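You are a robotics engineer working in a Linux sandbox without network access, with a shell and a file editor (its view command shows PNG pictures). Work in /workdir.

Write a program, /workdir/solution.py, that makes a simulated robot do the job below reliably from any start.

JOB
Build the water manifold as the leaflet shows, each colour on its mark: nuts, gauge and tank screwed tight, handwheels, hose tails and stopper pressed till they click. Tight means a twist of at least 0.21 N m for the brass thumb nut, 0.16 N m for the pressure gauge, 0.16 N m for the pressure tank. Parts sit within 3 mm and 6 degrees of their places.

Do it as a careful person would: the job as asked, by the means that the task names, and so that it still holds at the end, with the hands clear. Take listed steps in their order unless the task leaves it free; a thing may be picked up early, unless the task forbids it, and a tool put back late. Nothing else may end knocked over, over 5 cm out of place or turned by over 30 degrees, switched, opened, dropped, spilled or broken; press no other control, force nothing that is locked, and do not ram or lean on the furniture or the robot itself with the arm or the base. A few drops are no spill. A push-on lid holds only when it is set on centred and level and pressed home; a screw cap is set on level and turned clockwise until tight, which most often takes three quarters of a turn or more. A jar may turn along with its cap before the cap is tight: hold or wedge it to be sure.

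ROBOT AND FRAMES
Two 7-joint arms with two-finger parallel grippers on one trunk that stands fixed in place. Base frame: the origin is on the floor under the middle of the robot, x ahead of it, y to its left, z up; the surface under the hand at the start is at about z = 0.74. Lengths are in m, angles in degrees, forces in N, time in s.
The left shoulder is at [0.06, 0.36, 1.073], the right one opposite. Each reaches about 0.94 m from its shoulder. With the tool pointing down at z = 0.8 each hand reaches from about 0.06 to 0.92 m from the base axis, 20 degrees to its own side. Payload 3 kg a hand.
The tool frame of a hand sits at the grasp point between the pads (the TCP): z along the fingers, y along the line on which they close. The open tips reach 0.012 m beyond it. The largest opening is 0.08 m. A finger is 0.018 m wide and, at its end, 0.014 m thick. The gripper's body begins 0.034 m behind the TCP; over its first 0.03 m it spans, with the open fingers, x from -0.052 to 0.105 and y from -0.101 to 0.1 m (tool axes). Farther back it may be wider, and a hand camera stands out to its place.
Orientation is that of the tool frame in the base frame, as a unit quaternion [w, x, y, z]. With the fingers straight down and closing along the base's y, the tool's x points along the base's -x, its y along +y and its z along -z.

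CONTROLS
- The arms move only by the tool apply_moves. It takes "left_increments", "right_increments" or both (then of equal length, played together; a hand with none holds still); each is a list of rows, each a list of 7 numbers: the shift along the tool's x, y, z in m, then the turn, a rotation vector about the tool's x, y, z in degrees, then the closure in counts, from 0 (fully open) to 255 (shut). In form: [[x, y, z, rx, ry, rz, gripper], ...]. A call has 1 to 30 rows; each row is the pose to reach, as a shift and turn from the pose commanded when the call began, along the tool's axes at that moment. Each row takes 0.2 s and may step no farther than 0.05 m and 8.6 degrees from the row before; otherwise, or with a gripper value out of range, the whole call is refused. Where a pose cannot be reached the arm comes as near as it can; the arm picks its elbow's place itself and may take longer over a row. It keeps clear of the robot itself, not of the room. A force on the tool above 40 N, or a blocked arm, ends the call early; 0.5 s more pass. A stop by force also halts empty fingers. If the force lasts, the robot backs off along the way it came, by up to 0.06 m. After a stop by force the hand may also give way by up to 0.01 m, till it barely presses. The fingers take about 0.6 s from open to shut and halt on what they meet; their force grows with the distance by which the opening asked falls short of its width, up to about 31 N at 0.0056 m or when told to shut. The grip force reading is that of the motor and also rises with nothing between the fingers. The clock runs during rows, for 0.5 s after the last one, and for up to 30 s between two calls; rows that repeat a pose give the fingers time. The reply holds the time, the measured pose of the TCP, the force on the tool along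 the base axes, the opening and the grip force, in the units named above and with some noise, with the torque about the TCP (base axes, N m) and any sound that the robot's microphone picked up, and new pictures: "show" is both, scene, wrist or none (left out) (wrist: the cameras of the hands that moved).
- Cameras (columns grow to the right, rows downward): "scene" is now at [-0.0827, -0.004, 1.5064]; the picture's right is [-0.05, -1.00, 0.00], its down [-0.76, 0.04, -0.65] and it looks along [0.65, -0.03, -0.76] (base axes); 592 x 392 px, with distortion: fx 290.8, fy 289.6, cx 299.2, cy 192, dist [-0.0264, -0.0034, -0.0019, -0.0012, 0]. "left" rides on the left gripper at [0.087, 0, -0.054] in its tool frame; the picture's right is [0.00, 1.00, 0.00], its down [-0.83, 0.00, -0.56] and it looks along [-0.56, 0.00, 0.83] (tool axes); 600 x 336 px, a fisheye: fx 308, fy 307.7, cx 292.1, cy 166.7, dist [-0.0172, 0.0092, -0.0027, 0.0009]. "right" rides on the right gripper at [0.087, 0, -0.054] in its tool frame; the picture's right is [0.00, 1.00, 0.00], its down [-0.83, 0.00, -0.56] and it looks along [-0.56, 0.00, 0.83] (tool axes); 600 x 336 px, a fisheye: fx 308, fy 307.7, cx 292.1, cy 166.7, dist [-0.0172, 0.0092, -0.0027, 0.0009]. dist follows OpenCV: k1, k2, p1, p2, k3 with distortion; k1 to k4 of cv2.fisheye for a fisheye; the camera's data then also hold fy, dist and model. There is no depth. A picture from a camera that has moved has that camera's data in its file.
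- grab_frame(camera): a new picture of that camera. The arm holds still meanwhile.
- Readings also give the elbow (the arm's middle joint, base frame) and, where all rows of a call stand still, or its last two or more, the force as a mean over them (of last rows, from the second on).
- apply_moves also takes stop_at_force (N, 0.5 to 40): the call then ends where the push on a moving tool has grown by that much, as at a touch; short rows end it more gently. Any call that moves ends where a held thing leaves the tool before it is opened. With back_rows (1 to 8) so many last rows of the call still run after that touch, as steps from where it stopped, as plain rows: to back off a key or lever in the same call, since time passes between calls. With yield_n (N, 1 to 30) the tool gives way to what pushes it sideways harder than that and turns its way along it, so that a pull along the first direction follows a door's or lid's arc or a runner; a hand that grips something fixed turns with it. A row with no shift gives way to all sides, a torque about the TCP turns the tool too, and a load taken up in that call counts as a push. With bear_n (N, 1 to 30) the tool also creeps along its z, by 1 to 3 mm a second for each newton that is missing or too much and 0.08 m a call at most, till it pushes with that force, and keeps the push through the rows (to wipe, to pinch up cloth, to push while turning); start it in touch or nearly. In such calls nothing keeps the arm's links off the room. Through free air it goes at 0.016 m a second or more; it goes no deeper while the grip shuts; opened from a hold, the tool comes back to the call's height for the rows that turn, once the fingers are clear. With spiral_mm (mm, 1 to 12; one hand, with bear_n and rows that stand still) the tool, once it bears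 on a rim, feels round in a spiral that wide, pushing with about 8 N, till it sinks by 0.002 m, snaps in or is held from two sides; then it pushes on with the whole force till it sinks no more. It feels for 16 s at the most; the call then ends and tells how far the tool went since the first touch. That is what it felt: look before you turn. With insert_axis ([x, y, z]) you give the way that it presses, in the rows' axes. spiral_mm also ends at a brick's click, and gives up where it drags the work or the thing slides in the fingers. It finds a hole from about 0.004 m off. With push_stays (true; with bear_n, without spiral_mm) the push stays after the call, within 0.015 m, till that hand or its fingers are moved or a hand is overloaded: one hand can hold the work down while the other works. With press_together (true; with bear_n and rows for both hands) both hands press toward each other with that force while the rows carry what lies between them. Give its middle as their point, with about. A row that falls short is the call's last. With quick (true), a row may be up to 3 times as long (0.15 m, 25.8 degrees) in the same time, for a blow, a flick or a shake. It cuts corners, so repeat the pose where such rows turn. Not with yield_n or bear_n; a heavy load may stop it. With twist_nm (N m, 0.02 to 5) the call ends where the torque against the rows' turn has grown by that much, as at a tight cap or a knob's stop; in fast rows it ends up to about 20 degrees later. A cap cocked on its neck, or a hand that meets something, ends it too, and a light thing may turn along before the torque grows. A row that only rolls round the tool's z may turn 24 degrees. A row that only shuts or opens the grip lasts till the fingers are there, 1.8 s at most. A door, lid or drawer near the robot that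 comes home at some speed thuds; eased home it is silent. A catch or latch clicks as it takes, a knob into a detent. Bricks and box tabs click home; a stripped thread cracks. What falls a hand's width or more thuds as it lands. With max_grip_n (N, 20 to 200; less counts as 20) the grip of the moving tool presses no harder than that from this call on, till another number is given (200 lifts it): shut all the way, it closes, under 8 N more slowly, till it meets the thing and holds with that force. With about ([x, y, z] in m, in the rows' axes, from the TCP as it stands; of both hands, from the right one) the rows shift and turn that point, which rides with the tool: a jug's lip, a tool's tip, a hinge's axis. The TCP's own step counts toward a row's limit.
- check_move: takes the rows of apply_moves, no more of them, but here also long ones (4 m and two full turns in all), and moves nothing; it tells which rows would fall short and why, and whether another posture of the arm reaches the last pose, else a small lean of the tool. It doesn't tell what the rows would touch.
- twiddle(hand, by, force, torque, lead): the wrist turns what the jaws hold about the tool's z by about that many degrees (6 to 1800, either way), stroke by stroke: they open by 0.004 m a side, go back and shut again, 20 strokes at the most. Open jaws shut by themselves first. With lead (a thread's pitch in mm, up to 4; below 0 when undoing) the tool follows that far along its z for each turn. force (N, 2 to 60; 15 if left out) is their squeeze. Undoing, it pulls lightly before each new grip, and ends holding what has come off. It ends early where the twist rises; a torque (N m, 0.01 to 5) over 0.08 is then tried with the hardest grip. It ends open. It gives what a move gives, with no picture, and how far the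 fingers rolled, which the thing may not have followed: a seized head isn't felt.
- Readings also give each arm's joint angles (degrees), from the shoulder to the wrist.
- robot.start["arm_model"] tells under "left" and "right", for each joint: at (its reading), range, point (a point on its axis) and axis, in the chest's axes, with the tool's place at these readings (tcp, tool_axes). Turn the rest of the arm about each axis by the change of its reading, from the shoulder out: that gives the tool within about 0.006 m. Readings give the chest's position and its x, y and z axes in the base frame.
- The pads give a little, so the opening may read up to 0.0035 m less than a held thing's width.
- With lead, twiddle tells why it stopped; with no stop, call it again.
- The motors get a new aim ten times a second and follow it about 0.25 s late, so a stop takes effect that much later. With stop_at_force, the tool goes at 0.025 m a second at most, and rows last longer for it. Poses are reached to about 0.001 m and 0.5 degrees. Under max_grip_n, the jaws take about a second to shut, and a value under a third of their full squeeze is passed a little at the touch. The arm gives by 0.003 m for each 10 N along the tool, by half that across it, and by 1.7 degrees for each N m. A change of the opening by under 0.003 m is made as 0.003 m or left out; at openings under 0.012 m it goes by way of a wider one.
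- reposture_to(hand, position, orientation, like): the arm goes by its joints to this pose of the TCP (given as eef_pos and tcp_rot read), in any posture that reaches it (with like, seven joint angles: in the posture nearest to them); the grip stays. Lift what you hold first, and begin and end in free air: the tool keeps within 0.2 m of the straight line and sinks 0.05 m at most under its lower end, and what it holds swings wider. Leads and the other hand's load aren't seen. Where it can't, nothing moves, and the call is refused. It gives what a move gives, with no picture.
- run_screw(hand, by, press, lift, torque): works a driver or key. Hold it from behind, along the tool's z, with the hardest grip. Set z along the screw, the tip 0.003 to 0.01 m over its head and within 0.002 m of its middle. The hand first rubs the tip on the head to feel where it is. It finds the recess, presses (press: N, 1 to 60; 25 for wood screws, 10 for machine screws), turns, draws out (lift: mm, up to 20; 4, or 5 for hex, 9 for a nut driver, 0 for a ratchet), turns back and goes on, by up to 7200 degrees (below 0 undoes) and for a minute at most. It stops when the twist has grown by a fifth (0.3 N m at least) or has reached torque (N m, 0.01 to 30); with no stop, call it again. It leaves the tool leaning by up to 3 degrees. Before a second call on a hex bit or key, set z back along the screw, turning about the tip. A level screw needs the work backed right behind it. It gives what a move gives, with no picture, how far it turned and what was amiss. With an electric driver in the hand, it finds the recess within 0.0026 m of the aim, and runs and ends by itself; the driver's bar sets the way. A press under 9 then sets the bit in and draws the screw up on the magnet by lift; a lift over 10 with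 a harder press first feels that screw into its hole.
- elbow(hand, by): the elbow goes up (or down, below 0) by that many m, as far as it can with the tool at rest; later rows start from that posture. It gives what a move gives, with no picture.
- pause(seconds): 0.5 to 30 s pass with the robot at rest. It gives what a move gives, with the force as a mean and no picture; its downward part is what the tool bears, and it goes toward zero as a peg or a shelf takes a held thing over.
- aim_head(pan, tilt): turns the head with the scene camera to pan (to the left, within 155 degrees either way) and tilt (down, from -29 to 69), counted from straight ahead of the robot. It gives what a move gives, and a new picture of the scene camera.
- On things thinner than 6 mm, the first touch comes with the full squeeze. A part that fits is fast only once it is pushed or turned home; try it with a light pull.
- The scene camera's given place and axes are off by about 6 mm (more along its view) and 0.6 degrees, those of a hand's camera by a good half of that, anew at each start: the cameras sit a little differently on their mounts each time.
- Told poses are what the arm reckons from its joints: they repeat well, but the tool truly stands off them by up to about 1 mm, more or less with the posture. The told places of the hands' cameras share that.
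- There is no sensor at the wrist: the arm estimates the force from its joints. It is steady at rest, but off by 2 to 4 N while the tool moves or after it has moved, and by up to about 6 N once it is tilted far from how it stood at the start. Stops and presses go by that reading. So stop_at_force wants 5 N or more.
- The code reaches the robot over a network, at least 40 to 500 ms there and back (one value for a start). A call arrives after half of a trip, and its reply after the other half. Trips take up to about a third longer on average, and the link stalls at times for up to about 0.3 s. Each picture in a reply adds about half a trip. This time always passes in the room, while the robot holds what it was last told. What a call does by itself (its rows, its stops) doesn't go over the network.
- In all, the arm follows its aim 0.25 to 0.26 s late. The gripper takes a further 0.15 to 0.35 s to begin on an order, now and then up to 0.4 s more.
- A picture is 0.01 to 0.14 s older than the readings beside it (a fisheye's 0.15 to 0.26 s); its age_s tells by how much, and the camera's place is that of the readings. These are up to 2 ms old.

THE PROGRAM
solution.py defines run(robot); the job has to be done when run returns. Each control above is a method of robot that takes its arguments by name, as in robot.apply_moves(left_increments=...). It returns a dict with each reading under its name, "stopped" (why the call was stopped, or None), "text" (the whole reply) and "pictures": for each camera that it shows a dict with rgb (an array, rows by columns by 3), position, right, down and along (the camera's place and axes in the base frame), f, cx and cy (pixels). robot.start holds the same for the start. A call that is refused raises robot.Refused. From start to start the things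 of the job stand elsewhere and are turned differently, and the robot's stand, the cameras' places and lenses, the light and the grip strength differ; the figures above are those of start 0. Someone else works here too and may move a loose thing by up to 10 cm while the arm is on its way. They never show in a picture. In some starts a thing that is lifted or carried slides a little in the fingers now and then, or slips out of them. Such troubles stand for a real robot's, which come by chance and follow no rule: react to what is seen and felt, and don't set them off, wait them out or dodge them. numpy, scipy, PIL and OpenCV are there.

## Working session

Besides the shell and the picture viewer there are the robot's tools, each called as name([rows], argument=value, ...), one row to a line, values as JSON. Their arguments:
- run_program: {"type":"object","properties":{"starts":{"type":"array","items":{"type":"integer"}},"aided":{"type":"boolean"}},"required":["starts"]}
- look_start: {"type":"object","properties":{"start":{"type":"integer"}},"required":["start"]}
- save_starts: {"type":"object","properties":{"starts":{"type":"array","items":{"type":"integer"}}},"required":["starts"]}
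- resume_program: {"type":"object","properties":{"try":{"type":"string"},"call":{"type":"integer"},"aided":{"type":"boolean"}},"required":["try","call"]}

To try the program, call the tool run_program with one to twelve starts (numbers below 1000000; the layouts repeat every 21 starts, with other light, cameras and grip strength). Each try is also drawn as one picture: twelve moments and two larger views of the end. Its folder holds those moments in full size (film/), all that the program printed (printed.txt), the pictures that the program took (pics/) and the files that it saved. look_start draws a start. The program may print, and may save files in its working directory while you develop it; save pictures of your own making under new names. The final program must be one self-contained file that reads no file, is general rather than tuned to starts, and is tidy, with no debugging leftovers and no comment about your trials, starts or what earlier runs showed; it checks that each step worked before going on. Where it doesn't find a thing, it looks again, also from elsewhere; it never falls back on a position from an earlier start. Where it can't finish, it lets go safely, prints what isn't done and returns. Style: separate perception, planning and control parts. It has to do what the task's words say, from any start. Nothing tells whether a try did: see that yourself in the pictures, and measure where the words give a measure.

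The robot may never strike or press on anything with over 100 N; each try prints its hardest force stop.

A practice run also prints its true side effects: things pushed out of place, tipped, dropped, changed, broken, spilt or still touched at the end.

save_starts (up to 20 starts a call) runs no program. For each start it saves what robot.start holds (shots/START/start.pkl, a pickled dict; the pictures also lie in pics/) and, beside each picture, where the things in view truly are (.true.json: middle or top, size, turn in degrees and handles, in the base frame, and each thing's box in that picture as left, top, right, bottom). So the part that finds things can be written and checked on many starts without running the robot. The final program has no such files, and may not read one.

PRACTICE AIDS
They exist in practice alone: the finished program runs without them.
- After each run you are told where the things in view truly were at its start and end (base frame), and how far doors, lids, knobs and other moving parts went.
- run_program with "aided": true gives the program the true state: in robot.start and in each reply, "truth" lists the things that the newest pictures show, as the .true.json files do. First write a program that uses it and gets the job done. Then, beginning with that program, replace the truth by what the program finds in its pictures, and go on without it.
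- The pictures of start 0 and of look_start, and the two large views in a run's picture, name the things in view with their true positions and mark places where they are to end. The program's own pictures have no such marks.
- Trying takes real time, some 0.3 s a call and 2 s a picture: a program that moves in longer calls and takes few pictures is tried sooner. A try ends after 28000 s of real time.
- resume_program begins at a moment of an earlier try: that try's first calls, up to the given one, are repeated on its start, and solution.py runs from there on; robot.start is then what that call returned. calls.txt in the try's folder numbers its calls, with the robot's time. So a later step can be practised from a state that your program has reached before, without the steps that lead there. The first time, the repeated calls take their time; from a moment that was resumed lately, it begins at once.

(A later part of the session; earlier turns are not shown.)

```bash
cd /workdir; cat dev/src/40_scene.py; cat dev/debug.py; cat dev/build.py dev/ed.py
```

```text
# ======================================================================================
# Perception: the cameras' errors, the furniture and the parts
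# ======================================================================================

BOARD_TOP = BENCH_HEIGHT + BOARD_HEIGHT
BLOCK_TOP = BOARD_TOP + BLOCK_HEIGHT


class Calibration:
    """How far one arm's camera and joints truly stand off their told places, and how it shows white."""

    SPRINGS = np.r_[springs([4 * MM] * 3 + [0.5] * 3), 1 / np.radians([0.1] * 7)]

    def __init__(self, chain):
        self.chain, self.errors, self.white = chain, np.zeros(13), USUAL_WHITE

    @property
    def mount(self):
        return Pose(self.errors[:3], spun(self.errors[3:6]))

    def deflection(self, joints):
        return self.chain.deflection(joints, self.errors[6:])

    def slopes(self, view, centre):
        """The camera's shift and turn about `centre` for each of the errors."""
        _, _, axes, points = self.chain.forward(view.joints[None])
        axes, points = np.vstack([view.pose.R.T, axes[0]]), np.vstack([[view.pose.p] * 3, points[0]])
        return np.vstack([np.hstack([view.pose.R.T, np.zeros((3, 3))]), np.hstack([np.cross(axes, centre - points), axes])]).T

    def learn_white(self, views, block):
        line = block.apply([[x * MM, 4 * MM, 0] for x in range(-140, 141, 10)])
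        self.white = np.median(np.vstack([sample(v.shades, v.project(line[None]))[0][v.shows(line)] for v in views]), 0)


def calibrate(calibrations, views, block):
    """Fits the errors of both arms and the block's pose to the block's marks in the views."""
    start, moved = Body(MARKS, block), np.zeros(6 + 2 * 13)
    stiffness = np.diag(np.r_[springs((0.05, 0.05, 0.3 * MM, 0.01, 0.01, 30)), Calibration.SPRINGS, Calibration.SPRINGS])
    marks = start
    for reach in (10, 7, 4, 2, 2):
        many = []
        for view in views:
            borders = find_borders(view, marks, reach)
            own = -borders.slopes @ calibrations[view.side].slopes(view, marks.centre)
            many.append(replace(borders, slopes=np.hstack([borders.slopes, *(own * (side == view.side) for side in SIDES)])))
        borders = Borders.joined(many)
        step = borders.step(0.4 * reach, stiffness, moved)
        moved += step
        marks = Body(MARKS, block.turned(spun(moved[3:6]), start.centre).shifted(moved[:3]))
        for side, errors in zip(SIDES, moved[6:].reshape(2, 13)):
            calibrations[side].errors = errors.copy()
            if reach == 7:
                calibrations[side].learn_white([view for view in views if view.side == side], marks.pose)
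        for view in views:
            view.calibrate(calibrations[view.side])
    return borders.judge(marks, step)


def rectangle(x, y):
    return np.array(list(itertools.product(x, y, [0]))) * MM


def find_block(views):
    """The block's rough pose by the pattern of its marks, or None."""
    top = rectangle((-150, 150), (-55, 52))
    marks = [solid for solid in MARKS.solids if solid.colour in (RED, BLUE)]
    pattern = [(RED, -0.15, top), (BLUE, -0.15, top), (GREY, 0.15, top),
               *((solid.colour, 1, solid.corners) for solid in marks), *((GREY, 0, solid.corners) for solid in marks)]
    plan = FloorPlan(views, BLOCK_TOP, (0.55, 0), (0.35, 0.5), cell=4 * MM)
    pose, _ = plan.match(pattern, range(0, 360, 6))
    pose, score = plan.match(pattern, heading(pose.x) + np.arange(-4, 5))
    say("block", round(score, 2))  #DBG
    return pose if score > 0.25 else None


def find_board(views, block):
    """The board's pose by its rim, or None."""
    pattern = [(BENCH, 1, rectangle((-445, 445), (-185, 190))), (BENCH, -1, rectangle((-420, 420), (-165, 165))),
               (BENCH, 0, rectangle((-395, 395), (-145, 140)))]
    pose, score = FloorPlan(views, BOARD_TOP, block.p, (0.4, 0.65), cell=4 * MM).match(pattern, np.arange(-120, -60, 2))
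    say("board", round(score, 2))  #DBG
    return fit_pose(Body(BOARD, pose), views, (8, 5, 3), FLAT, others=[Body(BLOCK, block)]).body.pose if score > 0.15 else None


def find_leaflet(views, board):
    """The leaflet's pose by its lower edge, or None."""
    pattern = [(GREY, -1, rectangle((-240, 240), (-20, 20))), (GREY, 1, rectangle((-210, 210), (0, 20)))]
    plan = FloorPlan(views, BENCH_HEIGHT + 4 * MM, board.apply([0, 0.27, 0]), (0.15, 0.45), cell=4 * MM)
    pose, score = plan.match(pattern, np.arange(-115, -65, 2))
    sheet = Body(LEAFLET, pose @ Pose(R=turn(AHEAD, LEAFLET_SLOPE)))
    say("leaflet", round(score, 2))  #DBG
    return fit_pose(sheet, views, (10, 6, 3), FLAT).body.pose if score > 0.3 else None


class Scene:
    """What is known of the workplace: the furniture, the loose parts and the slots that are filled."""

    ZONE = ((-0.56, 0.56), (-0.23, 0.42))

    def __init__(self, block, board, leaflet, filled):
        self.block, self.board, self.leaflet = block, board, leaflet
        self.filled, self.loose = filled, []

    def installed(self, slot):
        return Body(slot.kind.installed, slot.pose(self.block, slot.kind.seated))

    def bodies(self, *without):
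        """Everything that stands on the bench, without the given loose parts and slots."""
        back_sheet = self.leaflet.turned(turn(UP, 180), self.leaflet.apply(2 * LEAFLET.middle))
        return [Body(BLOCK, self.block), Body(HOLDERS, self.board), Body(LEAFLET, self.leaflet), Body(LEAFLET, back_sheet),
                *(self.installed(slot) for slot in self.filled if slot not in without),
                *(body for body in self.loose if body not in without)]

    def floor(self, points):
        """The height of bench, board or block under each point."""
        def over(pose, solid):
            local = pose.local(points)[..., :2]
            return ((local > solid.bounds[0][:2]) & (local < solid.bounds[1][:2])).all(-1)
        return np.select([over(self.block, BLOCK.solids[1]), over(self.board, BOARD.solids[0])], [BLOCK_TOP, BOARD_TOP], BENCH_HEIGHT)

    def in_zone(self, point):
        return all(low < value < high for value, (low, high) in zip(self.board.local(point), self.ZONE))

    def missing(self):
        """The kinds of which not every piece is accounted for."""
        known = [thing.kind for thing in self.loose + self.filled]
        return [kind for kind in [PLATE, *ROUND_PARTS] if known.count(kind) < kind.count]


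def resting(kind, axes, spot, floor):
    """A body with these axes that has its middle over `spot` and its lowest point at height `floor`."""
    lowest = ((kind.skin - kind.middle) @ axes[2]).min()
    return Body(kind, Pose(np.r_[spot[:2], floor - lowest] - axes @ kind.middle, axes))


def best_views(views, point, count):
    """The views that show the point from nearest and most steeply."""
    rim = point + circle(0.025, 0, 6)
    merits = [view.shows(rim).mean() ** 2 * unit(view.pose.p - point)[2] / norm(view.pose.p - point) for view in views]
    return [views[i] for i in np.argsort(merits)[::-1][:count] if merits[i] > 0.35 * max(merits)]


def blobs_in(views, scene, known):
    """The patches of colour that no known body accounts for, the largest first."""
    found = []
    for view in views:
        nadir = np.r_[view.pose.p[:2], BOARD_TOP + 15 * MM]
        chip = Chip(view, nadir, 1.3 * norm(view.pose.p - nadir), known, cell=2.5 * MM, hiding=False)
        found += [(area * unit(view.pose.p - point)[2] ** 2, colour, point) for area, colour, point in chip.blobs()
                  if 90 < area < 8000 and scene.in_zone(point)]
    return sorted(found, key=lambda blob: -blob[0])


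def weigh(body, chips):
    """The evidence for the body in square mm, and its share of what could show of the body."""
    evidence, shown, whole = sum(chip.evidence(body) for chip in chips)
    return evidence, evidence / max(shown, 0.3 * whole, 1)


def floor_gap(body, scene):
    return np.percentile(body.skin[:, 2] - scene.floor(body.skin), 1)


def plausibility(body, scene):
    """Less than 1 for a body that floats, sinks into the floor, stands on its head or leans."""
    gap = floor_gap(body, scene)
    leans = min(abs(body.tilt - tilt) for tilt in body.kind.rests) > (0.5 if body.kind.length < 0.02 or body.tilt < 30 else 15)
    return (0.7 + 0.3 * np.exp(-(gap / (2.5 * MM)) ** 2)) * (0.85 if body.tilt > 110 else 1) * (0.8 if leans else 1)


def guesses_at(kinds, centre, floor, chips):
    """The few ways in which parts of these kinds would best explain the colours round a spot."""
    span = np.arange(-27, 28, 1.5)
    shifts = np.array(list(itertools.product(span, span, (0, -9, 8)))) * MM
    moves = [(chip.project(centre + shifts) - chip.half)[None] for chip in chips]
    scored = []
    for kind in kinds:
        for tilt in kind.rests + kind.leans:
            for yaw in range(0, 360, 360 if tilt % 180 == 0 else 15 if kind.length > 0.02 else 45):
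                body = resting(kind, turn(UP, yaw) @ turn(LEFT, tilt), centre, floor)
                sums = sum(chip.evidence_when_shifted(body, move)[0] for chip, move in zip(chips, moves))
                scored.append((sums.max() * (1 if tilt in kind.rests else 0.85), Body(kind, body.pose.shifted(shifts[sums.argmax()]))))
    scored.sort(key=lambda guess: -guess[0])
    guesses = []
    for score, body in scored:
        distinct = not any(body.kind is other.kind and angle_between(body.pose.z, other.pose.z) < 35 for other in guesses)
        upright = body.kind is scored[0][1].kind and body.tilt < 1
        if score > 0.6 * scored[0][0] > 0 and (upright or distinct and len(guesses) < 4):
            guesses.append(body)
    return guesses


def identify(kinds, spot, views, scene, known):
    """The part of these kinds that best explains the views round a spot, or None."""
    centre = np.r_[spot[:2], scene.floor(spot) + 18 * MM]
    views = best_views(views, centre, 4)
    if not views:
        return None
    chips = [Chip(view, centre, 0.035 + max(kind.radius for kind in kinds), known) for view in views]
    fits = []
    for guess in guesses_at(kinds, centre, scene.floor(spot), chips):
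        fits.append(fit_pose(guess, views, others=known))
        free = fits[-1].body
        if (gap := floor_gap(free, scene)) < -MM:
            fits[-1] = fit_pose(Body(free.kind, free.pose.shifted(-gap * UP)), views, (4, 3, 2, 2), AT_HEIGHT, others=known)
        if round(guess.tilt) in guess.kind.rests:
            flat = resting(guess.kind, turn(UP, heading(free.pose.z)) @ turn(LEFT, guess.tilt), free.centre, scene.floor(free.centre))
            fits.append(fit_pose(flat, views, (4, 3, 2, 2), RESTING, others=known))
    results = [(weigh(fit.body, chips), fit) for fit in fits]
    results = [(evidence * (1 - fit.error) * plausibility(fit.body, scene), share, fit) for (evidence, share), fit in results]
    if not results:
        return None
    _, share, fit = max(results, key=lambda result: result[0])
    fit.body.note = (share, fit.agreement, fit.error, [(r[2].body.kind.name, round(r[2].body.tilt), round(heading(r[2].body.pose.z)), round(r[0])) for r in results])  #DBG
    return fit.body if share > 0.37 and fit.agreement > 0.35 else None


def find_plate(scene, views):
    """The keeper plate, where the views show it lying loose, or None."""
    pattern = [(GREY, -0.5, rectangle((-165, 165), (-28, 28))), (GREY, 1, rectangle((-149, 149), (-16, 16)))]
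    plan = FloorPlan(views, BOARD_TOP + 13 * MM, scene.board.p, (0.4, 0.6), cell=4 * MM)
    pose, score = plan.match(pattern, range(0, 180, 3))
    fit = fit_pose(Body(PLATE, pose.shifted(-5 * MM * UP)), views, leeway=UNROLLED, axes=pose.R, others=scene.bodies())
    say("plate", round(score, 2), round(fit.agreement, 2), fit.body.pose.p, fit.body.tilt)  #DBG
    return fit.body if score > 0.4 and fit.agreement > 0.4 else None


def find_parts(scene, views):
    """Adds to the scene the missing parts that the views show."""
    if PLATE in scene.missing() and (plate := find_plate(scene, views)):
        scene.loose.append(plate)
    failed = []
    for _ in range(3):
        before = len(scene.loose)
        for _, colour, spot in blobs_in(views, scene, scene.bodies()) if scene.missing() else ():
            kinds = [kind for kind in scene.missing() if colour in kind.colours]
            explained = any(norm(body.skin[:, :2] - spot[:2]).min() < 0.02 for body in scene.loose[before:])
            if kinds and not explained and not any(colour == c and norm(spot - p) < 0.012 for c, p in failed):
                body = identify(kinds, spot, views, scene, scene.bodies())
                if body and norm((body.centre - spot)[:2]) > 0.015:
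                    body = identify(kinds, body.centre, views, scene, scene.bodies())
                if body:
                    scene.loose.append(body)
                else:
                    failed.append((colour, spot))
        if len(scene.loose) == before:
            break


def share_in(view, body, others):
    """How well the view bears the body out, from -1 to 1; about 0 where it does not show the body's place."""
    if view.pose.local(body.centre)[2] < 0.03 or not view.shows(body.skin[::20]).any():
        return 0.0
    return weigh(body, [Chip(view, body.centre, 1.3 * body.kind.radius, others)])[1]


def forget_moved(scene, views):
    """Takes the loose parts out of the scene that the views no longer show in their places; returns them."""
    moved = []
    for body in scene.loose:
        clear = [view for view in views if view.steepness(body.centre) < 55 and view.shows(body.skin[::20]).mean() > 0.6]
        if clear and max(share_in(view, body, scene.bodies(body)) for view in clear) < -0.1:
            moved.append(body)
    scene.loose = [body for body in scene.loose if body not in moved]
    return moved


def confirm(body, view, scene):
    """The loose part as a close view shows it, or None if it is not there."""
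    others = scene.bodies(body)
    if body.kind is not PLATE:
        body = identify([body.kind], body.centre, [view, *body.views[:3]], scene, others)
    if body is None:
        return None
    fit = fit_pose(body, [view], (4, 3, 2, 2), TOUCH_UP, others=others)
    say("confirm", body.kind.name, "ag %.2f share %.2f" % (fit.agreement, share_in(view, fit.body, others)), "shift", (fit.body.centre - body.centre) / MM)  #DBG
    return replace(fit.body, views=body.views) if fit.agreement > 0.35 and share_in(view, fit.body, others) > 0.3 else None


def see_load(load, views):
    """Where the views show a held part to be in the hand; the first view is the holder's own."""
    tool = views[0].tool
    fit = fit_pose(Body(load.kind, tool @ load.pose), views, (10, 6, 4, 2, 2), IN_HAND, tool.R)
    say("load", load.kind.name, "ag %.2f n %d" % (fit.agreement, fit.support), "was", load.pose.p / MM, load.pose.z, "is", tool.local(fit.body.pose.p) / MM, fit.body.pose.z @ tool.R)  #DBG
    return replace(load, pose=tool.inverse() @ fit.body.pose) if fit.agreement > 0.3 else load


def fit_marks(scene, block, views, leeway, held=()):
    """The block's marks fitted to the views, leaving out what the parts hide of them."""
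    fitted = [Body(slot.kind.installed, slot.pose(block, slot.kind.seated)) for slot in scene.filled]
    return fit_pose(Body(MARKS, block), views, (8, 5, 3, 2, 2), leeway, others=[*held, *fitted])


def follow_block(scene, views, held=()):
    """Brings the block's pose up to date; tells whether the views show its marks about where they were."""
    fit = fit_marks(scene, scene.block, views, NUDGED, held)
    say("block ag %.2f n %d" % (fit.agreement, fit.support), (fit.body.pose.p - scene.block.p) / MM, round(wrap(heading(fit.body.pose.x) - heading(scene.block.x)), 2))  #DBG
    if fit.agreement > 0.4:
        scene.block = fit.body.pose
    return fit.agreement > 0.4


def height_in_slot(slot, views, scene):
    """How far above its seat the views show the slot's part to be, or None if it is not there."""
    seated, others = scene.installed(slot), [scene.installed(other) for other in scene.filled if other.y != slot.y or other.x != slot.x]
    fit = fit_pose(seated, views, (10, 6, 4, 2, 2), IN_SLOT, others=others)
    share = max(share_in(view, fit.body, others) for view in views)
    say("slot", str(slot), "ag %.2f n %d share %.2f" % (fit.agreement, fit.support, share), (fit.body.pose.p - seated.pose.p) / MM)  #DBG
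    return fit.body.pose.p[2] - seated.pose.p[2] if share > 0.1 else None

# ---- development only
import pickle, time, io, os, traceback
T0 = time.time()
NOW = [0.0, 0]
np.set_printoptions(precision=2, suppress=True, linewidth=220)
def say(*a):
    with open('log.txt', 'a') as f: print('%4d %5.0f' % (NOW[1], NOW[0]), *a, file=f)
SKIP = ('left_', 'right_', 'time_s', 'chest', 'head pan', 'left joints allow', 'right joints allow', 'stops so far', '{', 'stopped', 'truth')
TRUTH = [None]
def log_call(control, a, r):
    NOW[0] = r['time_s']; NOW[1] += 1
    if r.get('truth'): TRUTH[0] = r['truth']
    k = a.get('hand') or ('left' if 'left_increments' in a else 'right')
    ex = [l[:160] for l in r['text'].split('\n') if l and not l.startswith(SKIP)]
    opts = {x: y for x, y in a.items() if 'incr' not in x and x not in ('show', 'hand', 'insert_axis')}
    R = Rotation.from_quat(np.roll(r[k + '_tcp_rot'], -1)).as_matrix()
    with open('calls.log', 'a') as f:
        print(NOW[1], r['time_s'], round(time.time() - T0), k[0], control, len(a.get(k + '_increments', [])), opts, r[k + '_eef_pos'], 'spin %.1f tilt %.1f' % (spin_of(R), angle_between(R[:, 2], -UP)), 'gap', r[k + '_finger_gap'], 'F', r[k + '_wrist_force'], 'T', r[k + '_wrist_torque'], 'q', r[k + '_joint angles'], 'elb', r[k + '_elbow'], (r['stopped'] or '')[:140], ex, file=f)
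    if ex or (r['stopped'] and 'as much as was asked' not in r['stopped']): say('   >', control, opts, (r['stopped'] or '')[:140], ex)
def log_check(rows, r):
    NOW[1] += 1
    if any('fall short' in k for k in r): say('   check:', r['text'][:400].replace('\n', ' | '))
def describe(a):
    return '%s %s (%.3f %.3f %.3f) spin %.0f tilt %.0f open %.0f cost %.0f' % (a.hand.side[0].upper(), a.body.kind.name + ' t%.0f y%.0f' % (a.body.tilt, heading(a.body.pose.z)) if a.body else '', *a.tool.p, spin_of(a.tool.R), slant_of(a.tool), a.opening * 1000, a.cost)
def _table():
    t = {'c:' + k: v for k, v in globals().items() if isinstance(v, type) and v.__module__ == Pose.__module__}
    t.update({'k:' + k.name: k for k in ROUND_PARTS + [PLATE, MARKS, BLOCK]}); t.update({'s:%d' % i: s for i, s in enumerate(SLOTS)}); return t
class _P(pickle.Pickler):
    def persistent_id(s, o):
        if hasattr(o, 'apply_moves') and not isinstance(o, type): return 'robot'
        return s.ids.get(id(o))
    def reducer_override(s, o):
        if isinstance(o, (View, Body)):
            return (object.__new__, (type(o),), {k: v for k, v in o.__dict__.items() if k not in ('odds', 'shades', 'open', 'skin')})
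        return NotImplemented
def dumps(o, f):
    p = _P(f, 4); p.ids = {id(v): k for k, v in _table().items()}; p.dump(o)
def loads(f, robot=None):
    u = type('U', (pickle.Unpickler,), {'persistent_load': lambda s, i: robot if i == 'robot' else _table()[i]})(f); return u.load()
def _lean(scene):
    s = Scene(scene.block, scene.board, scene.leaflet, list(scene.filled)); s.loose = [Body(b.kind, b.pose) for b in scene.loose]; return s
def keep(job, view, aim):
    with open('views.pkl', 'ab') as f:
        dumps(dict(call=NOW[1], where=traceback.extract_stack(limit=3)[0].name + '/' + traceback.extract_stack(limit=2)[0].name, view=view, scene=_lean(job.scene), loads={h.side: h.load for h in job.hands}, tools={h.side: h.tool for h in job.hands}, tool=aim and aim.tool, body=aim and aim.body, truth=TRUTH[0]), f)
def keep_survey(job, views):
    say('scene:', ' | '.join('%s %s t%.0f y%.0f' % (b.kind.name, (b.centre * 1000).round().astype(int), b.tilt, heading(b.pose.z)) for b in job.scene.loose), 'MISSING', [k.name for k in job.scene.missing()])
    with open('views.pkl', 'ab') as f: dumps(dict(call=NOW[1], where='survey', views=views, scene=_lean(job.scene), truth=TRUTH[0]), f)
def checkpoint(job, slot):
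    say('=====', slot, 'real %.0f' % (time.time() - T0))
    reading = job.link.reading; job.link.reading = None
    with open('ckpt_%d.pkl' % NOW[1], 'wb') as f: dumps((job, NOW[1]), f)
    job.link.reading = reading
    if STOP_AT and STOP_AT in slot.kind.name: raise Unfinished('stop')
def resume(job, robot):
    if not RESUME: return job
    with open(RESUME, 'rb') as f: job, NOW[1] = loads(f, robot)
    job.link.reading = robot.start; job.build = lambda: [(checkpoint(job, s), job.install(s)) for s in SLOTS if s not in job.done]
    return job
SETBACKS = [0]
def count_setback(setback):
    say('SETBACK', setback); SETBACKS[0] += 1
    if SETBACKS[0] > MAXSET: raise Unfinished('too many setbacks (dev)')
"""build.py dev [resume=path] [stop=name] [extra=file] | release"""
import sys,glob,re
opts=dict(a.split('=') for a in sys.argv[2:])
src=''.join(open(f).read() for f in sorted(glob.glob('/workdir/dev/src/*.py')))
if sys.argv[1]=='release':
    src='\n'.join(l for l in src.split('\n') if not l.endswith('#DBG'))
else:
    src+=open('/workdir/dev/debug.py').read()+'RESUME, STOP_AT, MAXSET = %r, %r, %s\n'%(opts.get('resume'),opts.get('stop'),opts.get('maxset',99))
    if 'resume' in opts: src=src.replace('    assembler = Assembler(robot)\n','    assembler = None\n')
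    if 'extra' in opts: src+=open(opts['extra']).read()
compile(src,'solution.py','exec'); open(opts.get('out','/workdir/solution.py'),'w').write(src); print(len(src.split('\n')),'lines')
def sub(f,a,b,n=1):
    import glob
    p=glob.glob('/workdir/dev/src/'+f+'*')[0]; s=open(p).read(); assert s.count(a)>=1,('missing',f,a); assert n==0 or s.count(a)==n,(f,a,s.count(a)); open(p,'w').write(s.replace(a,b))
```

```bash
cd /workdir; grep -v "block ag\|hardest press" runs/014_start4/log.txt | cut -c1-230 | head -230
```

```text
   8    11 block 0.57
  46    71 survey agreement 0.94 [ 0.61 -0.11  0.8 ] -89.91460230565129
  46    71 board 0.45
  46    71 leaflet 0.79
  46    71 plate 0.75 0.9 [ 0.47 -0.11  0.76] 0.01147440435726637
  46    71 scene: keeper plate [ 474 -110  760] t0 y-91 | pressure tank [ 741 -121  774] t91 y-129 | pressure gauge [719  85 775] t0 y-41 | blue hose tail [ 689 -430  759] t90 y-78 | red hose tail [410  27 749] t90 y-92 | blue han
  46    71 ===== blue cartridge at -78 mm along the block real 119
  46    71 aim R blue cartridge t0 y-176 (0.746 -0.425 0.794) spin 15 tilt 0 open 27 cost 6
  50   109 confirm blue cartridge ag 0.78 share 0.68 shift [ 0.23  0.39 -0.01]
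  50   109 pick R blue cartridge t0 y-167 (0.746 -0.424 0.794) spin 15 tilt 0 open 27 cost 5
  55   118 aim R  (0.576 -0.032 0.821) spin 52 tilt 0 open 25 cost 1
  57   122 load blue cartridge ag 0.77 n 47 was [ 0.15  0.   45.42] [-0.  0. -1.] is [ 0.14  0.07 45.39] [-0.01  0.   -1.  ]
  59   125 height 4.2 entered -24.0 off [0.17 0.25]
  60   130 height -23.9 entered -24.0 off [ 0.45 -0.25]
  60   130 height -23.9 entered -24.0 off [ 0.45 -0.25]
  60   130 height -23.9 entered -24.0 off [ 0.45 -0.25]
  61   132 aim R  (0.575 -0.031 0.848) spin 40 tilt 0 open 0 cost 0
  63   134 ===== blue cartridge at -26 mm along the block real 176
  63   134 aim R blue cartridge t81 y-5 (0.774 -0.494 0.755) spin -5 tilt 0 open 39 cost 27
  65   142 confirm blue cartridge ag 0.88 share 0.94 shift [ 0.49  0.7  -0.01]
  65   142 pick R blue cartridge t81 y-5 (0.775 -0.492 0.755) spin -5 tilt 0 open 39 cost 25
  70   151 aim R  (0.500 0.000 0.950) spin 90 tilt 41 open 33 cost 0
  74   162 load blue cartridge ag 0.63 n 86 was [12.14  0.    3.83] [-0.99  0.   -0.16] is [12.66  0.26  3.59] [-0.99 -0.01 -0.14]
  79   172 aim L  (0.576 -0.084 0.820) spin -150 tilt 0 open 25 cost 3
  83   180 load blue cartridge ag 0.75 n 44 was [-0.34  0.   45.24] [ 0. -0. -1.] is [-1.16  0.12 44.05] [-0.02 -0.   -1.  ]
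  85   183 height 4.5 entered -24.0 off [-0.64 -0.76]
  86   187 height -22.9 entered -24.0 off [ 0.28 -0.59]
  86   187 height -22.9 entered -24.0 off [ 0.28 -0.59]
  86   187 height -22.9 entered -24.0 off [ 0.28 -0.59]
  87   189 aim L  (0.576 -0.084 0.848) spin -150 tilt 0 open 0 cost 3
  89   191 ===== red cartridge at +26 mm along the block real 261
  89   191 aim L red cartridge t0 y79 (0.631 0.108 0.795) spin -135 tilt 0 open 27 cost 3
  91   195 confirm red cartridge ag 0.70 share 0.69 shift [-0.09 -0.42 -0.01]
  91   195 pick L red cartridge t0 y40 (0.632 0.107 0.794) spin -135 tilt 0 open 27 cost 3
  97   205 aim L  (0.576 -0.136 0.821) spin -163 tilt 0 open 25 cost 5
  99   209 load red cartridge ag 0.56 n 36 was [-0.25  0.   45.71] [ 0.  0. -1.] is [ 0.61  0.44 46.86] [-0. -0. -1.]
 100   210 height 4.2 entered -24.0 off [ 0.25 -0.39]
 101   215 height -22.4 entered -24.0 off [0.23 0.03]
 101   215 height -22.4 entered -24.0 off [0.23 0.03]
 101   215 height -22.4 entered -24.0 off [0.23 0.03]
 102   217 aim L  (0.576 -0.136 0.848) spin -160 tilt 0 open 0 cost 4
 104   219 ===== red cartridge at +78 mm along the block real 309
 104   219 aim L red cartridge t0 y-81 (0.521 0.285 0.794) spin -120 tilt 0 open 27 cost 6
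 106   223 confirm red cartridge ag 0.72 share 0.66 shift [-0.12 -0.22 -0.01]
 106   223 pick L red cartridge t0 y32 (0.520 0.284 0.794) spin -120 tilt 0 open 27 cost 5
 111   232 aim L  (0.576 -0.188 0.821) spin -169 tilt 0 open 25 cost 7
 113   237 load red cartridge ag 0.60 n 36 was [ 0.03 -0.   45.63] [ 0. -0. -1.] is [ 0.55  0.63 43.93] [-0.01 -0.   -1.  ]
 115   240 height 3.4 entered -24.0 off [-0.28 -0.41]
 116   244 height -23.0 entered -24.0 off [ 0.07 -0.18]
 116   244 height -23.0 entered -24.0 off [ 0.07 -0.18]
 116   244 height -23.0 entered -24.0 off [ 0.07 -0.18]
 117   246 aim L  (0.576 -0.187 0.848) spin -170 tilt 0 open 0 cost 6
 119   248 ===== keeper plate at +0 mm along the block real 363
 119   248 aim R keeper plate t0 y-91 (0.473 -0.162 0.767) spin 90 tilt 7 open 48 cost 12
 123   259 confirm keeper plate ag 0.82 share 0.97 shift [-0.33 -0.3  -0.05]
 123   259 pick R keeper plate t0 y101 (0.473 -0.162 0.767) spin 90 tilt 7 open 48 cost 10
 129   269 aim R  (0.575 -0.162 0.817) spin 90 tilt 7 open 46 cost 7
 131   272 load keeper plate ag 0.32 n 25 was [-51.67   0.73   9.36] [-0.   -0.12 -0.99] is [-52.74   0.79   9.6 ] [ 0.01 -0.12 -0.99]
 132   274 load keeper plate ag 0.29 n 23 was [-52.74   0.79   9.6 ] [ 0.01 -0.12 -0.99] is [-52.86   0.86  10.28] [ 0.01 -0.12 -0.99]
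 133   276 load keeper plate ag 0.29 n 23 was [-52.74   0.79   9.6 ] [ 0.01 -0.12 -0.99] is [-52.71   0.78   9.82] [ 0.01 -0.12 -0.99]
 136   280 height 41.1 entered 8.0 off [ 0.38 -0.36]
 137   285 height 7.6 entered 8.0 off [ 0.45 -0.03]
 137   285 height 7.6 entered 8.0 off [ 0.45 -0.03]
 137   285 height 7.6 entered 8.0 off [ 0.45 -0.03]
 138   287 aim R  (0.575 -0.109 0.824) spin 90 tilt 0 open 0 cost 3
 140   289 ===== thumb nut at -134 mm along the block real 436
 140   289 aim L thumb nut t0 y22 (0.623 0.183 0.764) spin -75 tilt 0 open 45 cost 4
 144   298 confirm thumb nut ag 0.89 share 0.92 shift [ 0.25 -0.34 -0.  ]
 144   298 pick L thumb nut t0 y-87 (0.624 0.183 0.764) spin -75 tilt 0 open 45 cost 2
 149   308 aim L  (0.575 0.024 0.833) spin -102 tilt 0 open 43 cost 1
 151   311 load thumb nut ag 0.64 n 27 was [ 0.18 -0.   14.65] [ 0.  0. -1.] is [-0.07 -0.31 14.19] [-0. -0. -1.]
 153   314 height 34.0 entered 19.3 off [-0.2  -0.27]
 154   317 height 19.5 entered 19.3 off [ 0.19 -0.18]
 154   317 height 19.5 entered 19.3 off [ 0.19 -0.18]
 154   317 height 19.5 entered 19.3 off [ 0.19 -0.18]
 155   319 aim L  (0.576 0.024 0.829) spin -90 tilt 0 open 39 cost 3
 188   422    > twiddle {'by': 180, 'force': 25, 'torque': 0.27, 'lead': 1.0499999999999998}  ['fingers rolled: 180.0', 'strokes: 2']
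 189   435    > twiddle {'by': 180, 'force': 25, 'torque': 0.27, 'lead': 1.0499999999999998} the twist at the wrist rose to the torque asked for ['fingers rolled: 2.0', 'strokes: 2']
 190   437 ===== thumb nut at +134 mm along the block real 785
 190   437 aim R thumb nut t0 y-11 (0.596 -0.491 0.764) spin -45 tilt 0 open 45 cost 4
 194   445 confirm thumb nut ag 0.84 share 0.94 shift [ 0.82  1.2  -0.  ]
 194   445 pick R thumb nut t0 y-35 (0.597 -0.490 0.764) spin -60 tilt 0 open 45 cost 3
 199   456 aim R  (0.576 -0.245 0.834) spin 1 tilt 0 open 43 cost 1
 201   460 load thumb nut ag 0.81 n 35 was [-0.23  0.   15.46] [ 0. -0. -1.] is [-0.08 -0.13 15.93] [ 0.02  0.   -1.  ]
 203   463 height 34.6 entered 19.3 off [ 0.45 -0.31]
 204   466 height 18.0 entered 19.3 off [0.24 0.61]
 204   466 height 18.0 entered 19.3 off [0.24 0.61]
 204   466 height 18.0 entered 19.3 off [0.24 0.61]
 205   468 aim R  (0.575 -0.243 0.829) spin 90 tilt 0 open 39 cost 3
 234   587    > twiddle {'by': 180, 'force': 25, 'torque': 0.27, 'lead': 1.0499999999999998}  ['fingers rolled: 180.0', 'strokes: 5']
 235   607    > twiddle {'by': 180, 'force': 25, 'torque': 0.27, 'lead': 1.0499999999999998}  ['fingers rolled: 180.0', 'strokes: 3']
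 236   630    > twiddle {'by': 180, 'force': 25, 'torque': 0.27, 'lead': 1.0499999999999998} the twist at the wrist rose to the torque asked for ['fingers rolled: 39.0', 'strokes: 2']
 237   631 ===== blue hose tail at -78 mm along the block real 1215
 237   631 aim R blue hose tail t90 y89 (0.501 -0.325 0.764) spin 89 tilt 0 open 28 cost 26
 239   646 confirm blue hose tail ag 0.88 share 0.86 shift [-0.08 -0.34 -0.01]
 239   646 pick R blue hose tail t90 y88 (0.501 -0.326 0.764) spin 88 tilt 0 open 28 cost 25
 245   659 aim R  (0.500 0.000 0.950) spin 90 tilt 45 open 22 cost 0
 249   668 load blue hose tail ag 1.00 n 69 was [11.53 -0.    3.72] [-1. -0. -0.] is [11.09  0.29  3.93] [-1.   -0.   -0.02]
 253   676 aim L  (0.632 -0.031 0.828) spin 35 tilt 0 open 26 cost 2
 257   685 load blue hose tail ag 0.79 n 33 was [ 0.5   0.   51.49] [-0. -0. -1.] is [ 1.3   0.39 50.93] [-0.02  0.   -1.  ]
 259   688 height 3.5 entered -22.7 off [0.4  0.79]
 260   692 height -22.9 entered -22.7 off [0.04 0.41]
 260   692 height -22.9 entered -22.7 off [0.04 0.41]
 260   692 height -22.9 entered -22.7 off [0.04 0.41]
 261   694 aim L  (0.633 -0.033 0.849) spin 40 tilt 0 open 0 cost 1
 265   700 press from 0.2
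 266   704    > apply_moves {'stop_at_force': 34}  ['heard: snap']
 266   704 press to -1.0 1
 267   706 SETBACK the arm did not get to its pose
 272   713 scene: pressure tank [ 741 -121  774] t91 y-129 | pressure gauge [719  85 775] t0 y-41 | blue hose tail [ 689 -430  759] t90 y-78 | red hose tail [410  27 749] t90 y-92 | blue handwheel [ 498 -451  757] t0 y-106 | red h
 272   713 aim L  (0.633 -0.033 0.849) spin 60 tilt 0 open 0 cost 3
 276   721 press from -1.0
 277   722 ===== blue hose tail at -26 mm along the block real 1363
 277   722 aim R blue hose tail t90 y-78 (0.688 -0.424 0.763) spin -78 tilt 0 open 36 cost 29
 281   734 confirm blue hose tail ag 1.00 share 0.99 shift [ 1.38  0.4  -0.  ]
 281   734 pick R blue hose tail t90 y-78 (0.689 -0.424 0.763) spin -78 tilt 0 open 36 cost 28
 286   746 aim R  (0.500 0.000 0.950) spin 90 tilt 45 open 30 cost 3
 290   756 load blue hose tail ag 0.94 n 88 was [24.85  0.    3.93] [-1. -0. -0.] is [27.08  0.33  2.07] [-1.   -0.01  0.01]
 294   765 aim L  (0.633 -0.085 0.830) spin 25 tilt 0 open 26 cost 3
 298   773 load blue hose tail ag 0.77 n 36 was [ 0.33  0.   53.92] [-0. -0. -1.] is [ 1.8   0.17 54.06] [-0.03  0.   -1.  ]
 300   776 height 3.1 entered -22.7 off [ 0.9  -0.04]
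 301   780 height -23.1 entered -22.7 off [-0.36 -0.02]
 301   780 height -23.1 entered -22.7 off [-0.36 -0.02]
 301   780 height -23.1 entered -22.7 off [-0.36 -0.02]
 302   782 aim L  (0.633 -0.085 0.849) spin 30 tilt 0 open 0 cost 3
 306   789 press from 0.1
 307   793    > apply_moves {'stop_at_force': 34}  ['heard: snap']
 307   793 press to -1.2 1
 308   794 SETBACK the arm did not get to its pose
 313   802 scene: pressure tank [ 741 -121  774] t91 y-129 | pressure gauge [719  85 775] t0 y-41 | red hose tail [410  27 749] t90 y-92 | blue handwheel [ 498 -451  757] t0 y-106 | red handwheel [473  89 757] t0 y144 | red handwh
 313   802 aim L  (0.633 -0.084 0.849) spin 50 tilt 0 open 0 cost 5
 317   810 press from -0.9
 318   811 ===== red hose tail at +26 mm along the block real 1520
 318   811 aim L red hose tail t90 y-92 (0.406 0.027 0.754) spin -2 tilt 0 open 78 cost 69
 320   818 confirm red hose tail ag 0.79 share 1.00 shift [ 0.54  0.02 -0.01]
 320   818 pick L red hose tail t91 y-92 (0.410 0.046 0.759) spin -93 tilt 15 open 28 cost 42
 325   833 aim L  (0.500 0.000 0.950) spin -90 tilt 46 open 22 cost 0
 329   842 load red hose tail ag 0.96 n 68 was [12.1  -0.    8.75] [-1.    0.    0.02] is [12.72 -1.12  8.71] [-1.  0. -0.]
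 334   851 aim R  (0.633 -0.137 0.827) spin -42 tilt 0 open 26 cost 1
 338   860 load red hose tail ag 0.84 n 37 was [ 0.09  0.   51.  ] [ 0. -0. -1.] is [ 0.89 -0.26 51.96] [-0.03  0.   -1.  ]
 340   862 height 4.1 entered -22.7 off [-0.45 -0.49]
 341   866 height -22.6 entered -22.7 off [-0.3   0.51]
 341   866 height -22.6 entered -22.7 off [-0.3   0.51]
 341   866 height -22.6 entered -22.7 off [-0.3   0.51]
 342   868 aim R  (0.633 -0.136 0.849) spin -20 tilt 0 open 0 cost 0
 346   874 press from 1.7
 347   879    > apply_moves {'stop_at_force': 34} stopped in row 18 (right hand): the force on the tool changed by as much as was asked; the commanded pose now lies on the row's line, as far ['heard: snap']
 347   879 press to 0.3 1
 348   880 ===== blanking stopper at +78 mm along the block real 1617
 348   880 aim L blanking stopper t80 y51 (0.564 0.286 0.764) spin 51 tilt 10 open 28 cost 39
 352   893 confirm blanking stopper ag 1.00 share 0.93 shift [ 1.45 -1.21 -0.  ]
 352   893 pick L blanking stopper t78 y51 (0.565 0.285 0.766) spin 51 tilt 12 open 28 cost 38
 358   906 aim L  (0.500 0.000 0.950) spin -90 tilt 45 open 22 cost 3
 362   917 load blanking stopper ag 0.63 n 40 was [13.01  0.    8.15] [-1. -0. -0.] is [12.78 -0.79  5.19] [-1.   -0.01  0.02]
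 366   925 aim R  (0.633 -0.188 0.818) spin -49 tilt 0 open 35 cost 1
 370   934 load blanking stopper ag 0.86 n 37 was [-0.13 -0.   41.22] [ 0.  0. -1.] is [ 1.36  0.09 42.99] [-0.08 -0.   -1.  ]
 371   936 load blanking stopper ag 0.88 n 38 was [ 1.36  0.09 42.99] [-0.08 -0.   -1.  ] is [ 0.36  0.08 43.93] [-0.08  0.   -1.  ]
 372   938 height 3.5 entered -22.7 off [-0.18 -0.71]
 373   942 height -23.2 entered -22.7 off [0.53 0.25]
 373   942 height -23.2 entered -22.7 off [0.53 0.25]
 373   942 height -23.2 entered -22.7 off [0.53 0.25]
 374   944 aim R  (0.633 -0.187 0.825) spin -20 tilt 0 open 0 cost 1
 378   951 press from 2.0
 379   955    > apply_moves {'stop_at_force': 34} stopped in row 18 (right hand): the force on the tool changed by as much as was asked; the commanded pose now lies on the row's line, as far ['heard: snap']
 379   955 press to 0.5 1
 380   956 ===== blue handwheel at -78 mm along the block real 1744
 380   956 aim R blue handwheel t0 y-106 (0.498 -0.450 0.764) spin -15 tilt 0 open 49 cost 6
 382   961 confirm blue handwheel ag 0.70 share 0.86 shift [0.07 0.17 0.  ]
 382   961 pick R blue handwheel t0 y173 (0.499 -0.449 0.764) spin 15 tilt 0 open 49 cost 5
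 388   972 aim R  (0.573 -0.031 0.844) spin 107 tilt 0 open 47 cost 1
 390   977 load blue handwheel ag 0.66 n 43 was [ 0.42  0.   15.22] [-0. -0. -1.] is [-0.85  0.64 16.5 ] [-0.03  0.   -1.  ]
 392   980 height 40.8 entered 29.3 off [0.01 0.13]
 393   982 height 33.7 entered 29.3 off [0.71 1.05]
 394   984 height 28.5 entered 29.3 off [0.53 1.  ]
 394   984 height 28.5 entered 29.3 off [0.53 1.  ]
 395   986 SETBACK the arm did not get to its pose
 402   999 scene: pressure tank [ 741 -121  774] t91 y-129 | pressure gauge [719  85 775] t0 y-41 | red handwheel [473  89 757] t0 y144 | red handwheel [448 285 757] t0 y5 | blue handwheel [ 417 -411  755] t35 y-179 MISSING []
 402   999 aim L  (0.575 -0.034 0.854) spin -10 tilt 0 open 0 cost 5
 406  1007 press from 3.1
 407  1012    > apply_moves {'stop_at_force': 34} stopped in row 20 (left hand): the force on the tool changed by as much as was asked; the commanded pose now lies on the row's line, as far  ['heard: snap']
 407  1012 press to 1.5 1
 408  1013 ===== blue handwheel at -26 mm along the block real 1826
 408  1013 aim R blue handwheel t35 y-179 (0.414 -0.411 0.762) spin 14 tilt 12 open 49 cost 20
 412  1022 confirm blue handwheel ag 0.66 share 0.95 shift [-0.71 -0.21 -0.  ]
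 412  1022 pick R blue handwheel t42 y-173 (0.412 -0.413 0.764) spin 175 tilt 19 open 49 cost 31
 417  1037 aim R  (0.572 -0.090 0.846) spin 46 tilt 25 open 47 cost 8
 419  1044 load blue handwheel ag 0.22 n 14 was [ 4.35  0.   17.76] [-0.42  0.   -0.91] is [ 5.1   0.04 18.44] [-0.39 -0.   -0.92]
 420  1046 load blue handwheel ag 0.28 n 18 was [ 4.35  0.   17.76] [-0.42  0.   -0.91] is [ 4.97 -0.15 18.56] [-0.36 -0.   -0.93]
 421  1048 height 41.2 entered 29.3 off [-0.47 -0.06]
 422  1049 height 38.8 entered 29.3 off [-0.56 -0.06]
 423  1051 height 38.8 entered 29.3 off [-0.58 -0.2 ]
 425  1057    > apply_moves {'bear_n': 12, 'spiral_mm': 4} stopped in row 2 (right hand): it sank and bears again, or is held from two sides; the commanded pose is now the measured one ['the right tool went since the first touch: 
 426  1058 height 32.7 entered 29.3 off [ 1.06 -1.97]
 427  1060 aim R  (0.572 -0.083 0.854) spin 110 tilt 0 open 0 cost 2
 431  1068 press from 1.6
 432  1072    > apply_moves {'stop_at_force': 34} stopped in row 17 (right hand): the force on the tool changed by as much as was asked; the commanded pose now lies on the row's line, as far ['heard: snap']
 432  1072 press to 0.4 1
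 433  1073 ===== red handwheel at +26 mm along the block real 1928
 433  1073 aim L red handwheel t0 y144 (0.473 0.089 0.764) spin -30 tilt 0 open 49 cost 5
 437  1083 confirm red handwheel ag 0.77 share 0.98 shift [ 0.55 -2.39  0.01]
 437  1083 pick L red handwheel t0 y-26 (0.473 0.087 0.764) spin -30 tilt 0 open 49 cost 3
 442  1093 aim L  (0.572 -0.137 0.843) spin -38 tilt 0 open 47 cost 5
 444  1097 load red handwheel ag 0.75 n 48 was [ 0.1   0.   14.27] [-0. -0. -1.] is [-0.05 -0.77 13.74] [-0.02 -0.   -1.  ]
 445  1098 height 41.4 entered 29.3 off [-0.02 -0.08]
 446  1100 height 34.3 entered 29.3 off [ 1.07 -0.87]
 447  1102 height 29.5 entered 29.3 off [ 0.95 -0.68]
 447  1102 height 29.5 entered 29.3 off [ 0.95 -0.68]
 448  1105 SETBACK the arm did not get to its pose
```

```bash
cd /workdir; sed -n '315,337p' runs/014_start1/calls.log | cut -c1-420; ls runs/014_start1 runs/014_start1/film
```

```text
runs/014_start1:
calls.log
calls.txt
ckpt_103.pkl
ckpt_135.pkl
ckpt_172.pkl
ckpt_219.pkl
ckpt_265.pkl
ckpt_305.pkl
ckpt_46.pkl
ckpt_62.pkl
ckpt_77.pkl
film
film.png
log.txt
pics
printed.txt
solution.py
views.pkl

runs/014_start1/film:
00_0s.png
01_22s.png
02_48s.png
03_106s.png
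04_135s.png
05_181s.png
06_233s.png
07_300s.png
08_374s.png
09_505s.png
10_637s.png
11_764s.png
```

```bash
cd /workdir; grep -E "^(31[4-9]|32[0-9]|33[0-6]) " runs/014_start1/calls.log | cut -c1-460; grep -E "^(39[2-6]|44[5-9]) " runs/014_start4/calls.log | cut -c1-460
```

```text
314 687.1 1502 r apply_moves 2 {'max_grip_n': 200} [0.4054, -0.2547, 0.7665] spin 57.2 tilt 18.9 gap 0.0198 F [-0.9, -1.5, 0.7] T [0.19, -0.07, 0.19] q [-31.4, 27.1, 44.7, 147.1, -53.1, 41.4, 4.2] elb [0.257, -0.4131, 1.328]  []
315 688.5 1504 r apply_moves 4 {} [0.4054, -0.2552, 0.796] spin 57.2 tilt 18.9 gap 0.0198 F [-1.6, -0.4, -2.5] T [-0.24, -0.11, -0.05] q [-36.9, 21.5, 51.6, 149.1, -46.3, 42.6, -0.9] elb [0.2289, -0.4061, 1.3481]  []
317 694.6 1513 r apply_moves 25 {} [0.4918, -0.0003, 0.9498] spin -90.1 tilt 54.8 gap 0.0198 F [-1.4, -0.6, 0.4] T [0.25, -0.03, -0.06] q [-44.1, 39.9, 80.9, 137.6, 51.5, 11.7, 65.3] elb [0.27, -0.4489, 1.3071]  []
319 699.0 1518 l apply_moves 17 {} [0.4933, 0.0855, 1.002] spin -90.2 tilt 55.1 gap 0.025 F [1.3, 1.5, 0.7] T [0.02, 0.39, -0.27] q [24.8, -2.8, -4.2, 140.6, 77.6, 51.4, -127.4] elb [0.123, 0.3369, 1.3929]  []
320 700.9 1520 l apply_moves 2 {} [0.493, 0.0703, 0.9907] spin -89.9 tilt 55.1 gap 0.025 F [2.3, 0.0, -1.0] T [-0.12, 0.46, -0.28] q [25.7, -0.5, -3.1, 139.5, 79.8, 50.3, -128.1] elb [0.1341, 0.3298, 1.3899]  []
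321 703.7 1523 l apply_moves 11 {'stop_at_force': 9} [0.493, 0.0287, 0.9622] spin -89.5 tilt 55.1 gap 0.025 F [0.7, 1.4, 2.0] T [0.16, 0.4, -0.18] q [28.3, 5.6, -0.1, 136.3, 86.5, 46.2, -131.2] elb [0.16, 0.3071, 1.3792]  []
322 705.1 1524 l apply_moves 2 {'max_grip_n': 200} [0.4925, 0.0286, 0.9621] spin -89.5 tilt 55.1 gap 0.0105 F [-1.7, 1.7, 2.4] T [0.17, 0.41, -0.2] q [28.3, 5.6, -0.1, 136.4, 86.4, 46.2, -131.2] elb [0.159, 0.3071, 1.38]  []
323 707.2 1527 r apply_moves 6 {} [0.4912, -0.057, 0.9898] spin -90.2 tilt 54.7 gap 0.0307 F [-0.8, 1.0, 0.6] T [-0.1, 0.09, 0.12] q [-64.0, 32.6, 93.2, 142.5, 50.1, 22.0, 68.2] elb [0.207, -0.473, 1.3421]  []
325 711.0 1531 r apply_moves 16 {} [0.5168, -0.2292, 1.102] spin -61.6 tilt 27.1 gap 0.0307 F [-1.3, 0.6, -0.7] T [-0.24, -0.07, -0.01] q [-115.2, 27.2, 127.6, 135.2, 6.0, 55.3, 72.9] elb [0.077, -0.478, 1.377] stopped in row 9 (right hand): the arm was blocked (forearm on something outside); the commanded pose is now the measured one ['the right forearm leant on something, up to 72 N', 'hardest press of base, trunk or arm so far: 65 N']
326 713.2 1534 r apply_moves 4 {} [0.5151, -0.2402, 1.1294] spin -61.2 tilt 26.3 gap 0.0307 F [-0.6, -0.2, -0.4] T [0.0, 0.01, 0.09] q [-119.7, 27.4, 131.7, 132.3, 6.2, 60.5, 72.6] elb [0.065, -0.4751, 1.3791] stopped in row 4 (right hand): the arm was blocked (forearm on something outside); the commanded pose is now the measured one ['the right forearm leant on something, up to 51 N', 'hardest press of base, trunk or arm so far: 65 N']
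328 717.0 1539 l apply_moves 15 {} [0.5394, 0.401, 1.2206] spin -20.0 tilt 0.4 gap 0.0105 F [0.2, -0.5, -0.2] T [-0.17, 0.07, 0.05] q [-0.7, -14.6, -3.7, 112.7, -0.7, 81.6, -24.3] elb [0.06, 0.365, 1.3999]  ['hardest press of base, trunk or arm so far: 65 N']
330 720.1 1544 r apply_moves 12 {} [0.5095, -0.16, 0.9498] spin -0.1 tilt 20.1 gap 0.0307 F [-2.7, 0.7, 0.4] T [-0.34, -0.26, 0.02] q [-104.9, -17.1, 124.0, 121.7, 21.7, 70.0, 6.7] elb [0.1609, -0.2448, 1.3611]  ['hardest press of base, trunk or arm so far: 65 N']
332 722.0 1548 r apply_moves 6 {} [0.5093, -0.3, 0.9519] spin 0.3 tilt 20.1 gap 0.0307 F [-3.2, -0.4, 0.7] T [-0.09, -0.28, 0.01] q [-108.6, -10.6, 114.3, 129.0, 11.7, 67.5, -2.4] elb [0.1601, -0.2971, 1.3771]  ['hardest press of base, trunk or arm so far: 65 N']
334 725.6 1552 r apply_moves 8 {} [0.5331, -0.3804, 1.165] spin 15.8 tilt 3.3 gap 0.0307 F [-0.5, -0.2, 0.5] T [-0.16, -0.07, -0.14] q [-119.2, 25.3, 126.5, 118.2, -19.9, 81.6, -1.4] elb [0.0741, -0.4709, 1.38] stopped in row 8 (right hand): the arm was blocked (forearm on something outside); the commanded pose is now the measured one ['the right forearm leant on something, up to 24 N', 'hardest press of base, trunk or arm so far: 65 N']
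335 727.0 1554 r apply_moves 4 {} [0.5363, -0.38, 1.215] spin 15.9 tilt 3.3 gap 0.0307 F [-1.6, -0.1, -1.0] T [-0.2, -0.03, 0.05] q [-117.1, 24.7, 126.8, 110.4, -19.0, 88.7, -1.8] elb [0.0789, -0.4682, 1.381]  ['hardest press of base, trunk or arm so far: 65 N']
392 979.8 1774 r apply_moves 2 {} [0.5739, -0.0346, 0.8561] spin 106.1 tilt 1.6 gap 0.0328 F [1.3, -0.1, -0.5] T [0.02, 0.28, 0.17] q [-111.9, -34.1, 142.6, 113.4, 32.6, 42.6, -95.4] elb [0.1931, -0.164, 1.2979]  []
393 981.8 1778 r apply_moves 9 {'stop_at_force': 7} [0.5746, -0.0337, 0.849] spin 106.1 tilt 1.6 gap 0.0328 F [1.7, 2.0, -1.5] T [0.1, -0.07, 0.26] q [-112.2, -35.0, 143.0, 113.1, 33.4, 42.1, -95.9] elb [0.195, -0.161, 1.2941] stopped in row 6 (right hand): the force on the tool changed by as much as was asked; the commanded pose now lies on the row's line, as far  []
394 983.9 1785 r apply_moves 6 {'stop_at_force': 13} [0.5743, -0.0337, 0.8438] spin 106.3 tilt 1.4 gap 0.0328 F [2.0, 4.6, 8.4] T [-0.2, 0.04, 0.3] q [-112.1, -35.7, 143.1, 113.2, 33.8, 41.2, -96.1] elb [0.1949, -0.1581, 1.2909]  []
395 986.3 1790 r apply_moves 4 {} [0.573, -0.036, 0.874] spin 106.3 tilt 1.4 gap 0.0478 F [-0.2, 0.4, -1.5] T [-0.03, -0.05, 0.11] q [-110.0, -32.3, 140.2, 113.7, 31.4, 44.4, -94.8] elb [0.186, -0.1689, 1.306]  []
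396 988.0 1791 r apply_moves 4 {} [0.5732, -0.0373, 0.9244] spin 106.3 tilt 1.4 gap 0.0478 F [-0.2, -0.3, -2.8] T [0.14, 0.03, 0.22] q [-106.5, -27.4, 135.5, 113.5, 27.1, 49.2, -92.2] elb [0.171, -0.1871, 1.326]  []
445 1098.2 1956 l apply_moves 2 {} [0.5735, -0.1364, 0.8556] spin -38.1 tilt 0.7 gap 0.033 F [0.7, 2.3, 0.7] T [-0.14, 0.11, -0.13] q [10.2, 54.7, 45.1, 84.5, -42.7, 58.1, 27.6] elb [0.337, 0.2509, 1.208]  []
446 1100.3 1959 l apply_moves 10 {'stop_at_force': 7} [0.5746, -0.1372, 0.8485] spin -38.1 tilt 0.7 gap 0.033 F [1.8, 1.9, 0.7] T [-0.21, -0.02, -0.07] q [10.7, 55.4, 44.5, 84.0, -42.8, 57.7, 27.6] elb [0.338, 0.2491, 1.204] stopped in row 6 (left hand): the force on the tool changed by as much as was asked; the commanded pose now lies on the row's line, as far a []
447 1102.4 1964 l apply_moves 6 {'stop_at_force': 13} [0.5743, -0.137, 0.8437] spin -38.1 tilt 1.4 gap 0.033 F [3.7, 0.5, 10.9] T [-0.12, 0.0, -0.15] q [10.9, 55.3, 43.8, 84.6, -43.4, 56.4, 28.2] elb [0.3381, 0.2479, 1.2038]  []
448 1104.7 1968 l apply_moves 4 {} [0.5711, -0.1355, 0.8729] spin -38.1 tilt 1.4 gap 0.047 F [1.2, 2.5, -1.1] T [-0.18, 0.1, -0.21] q [9.8, 52.1, 45.2, 86.0, -41.6, 58.0, 27.7] elb [0.331, 0.254, 1.2209]  []
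```

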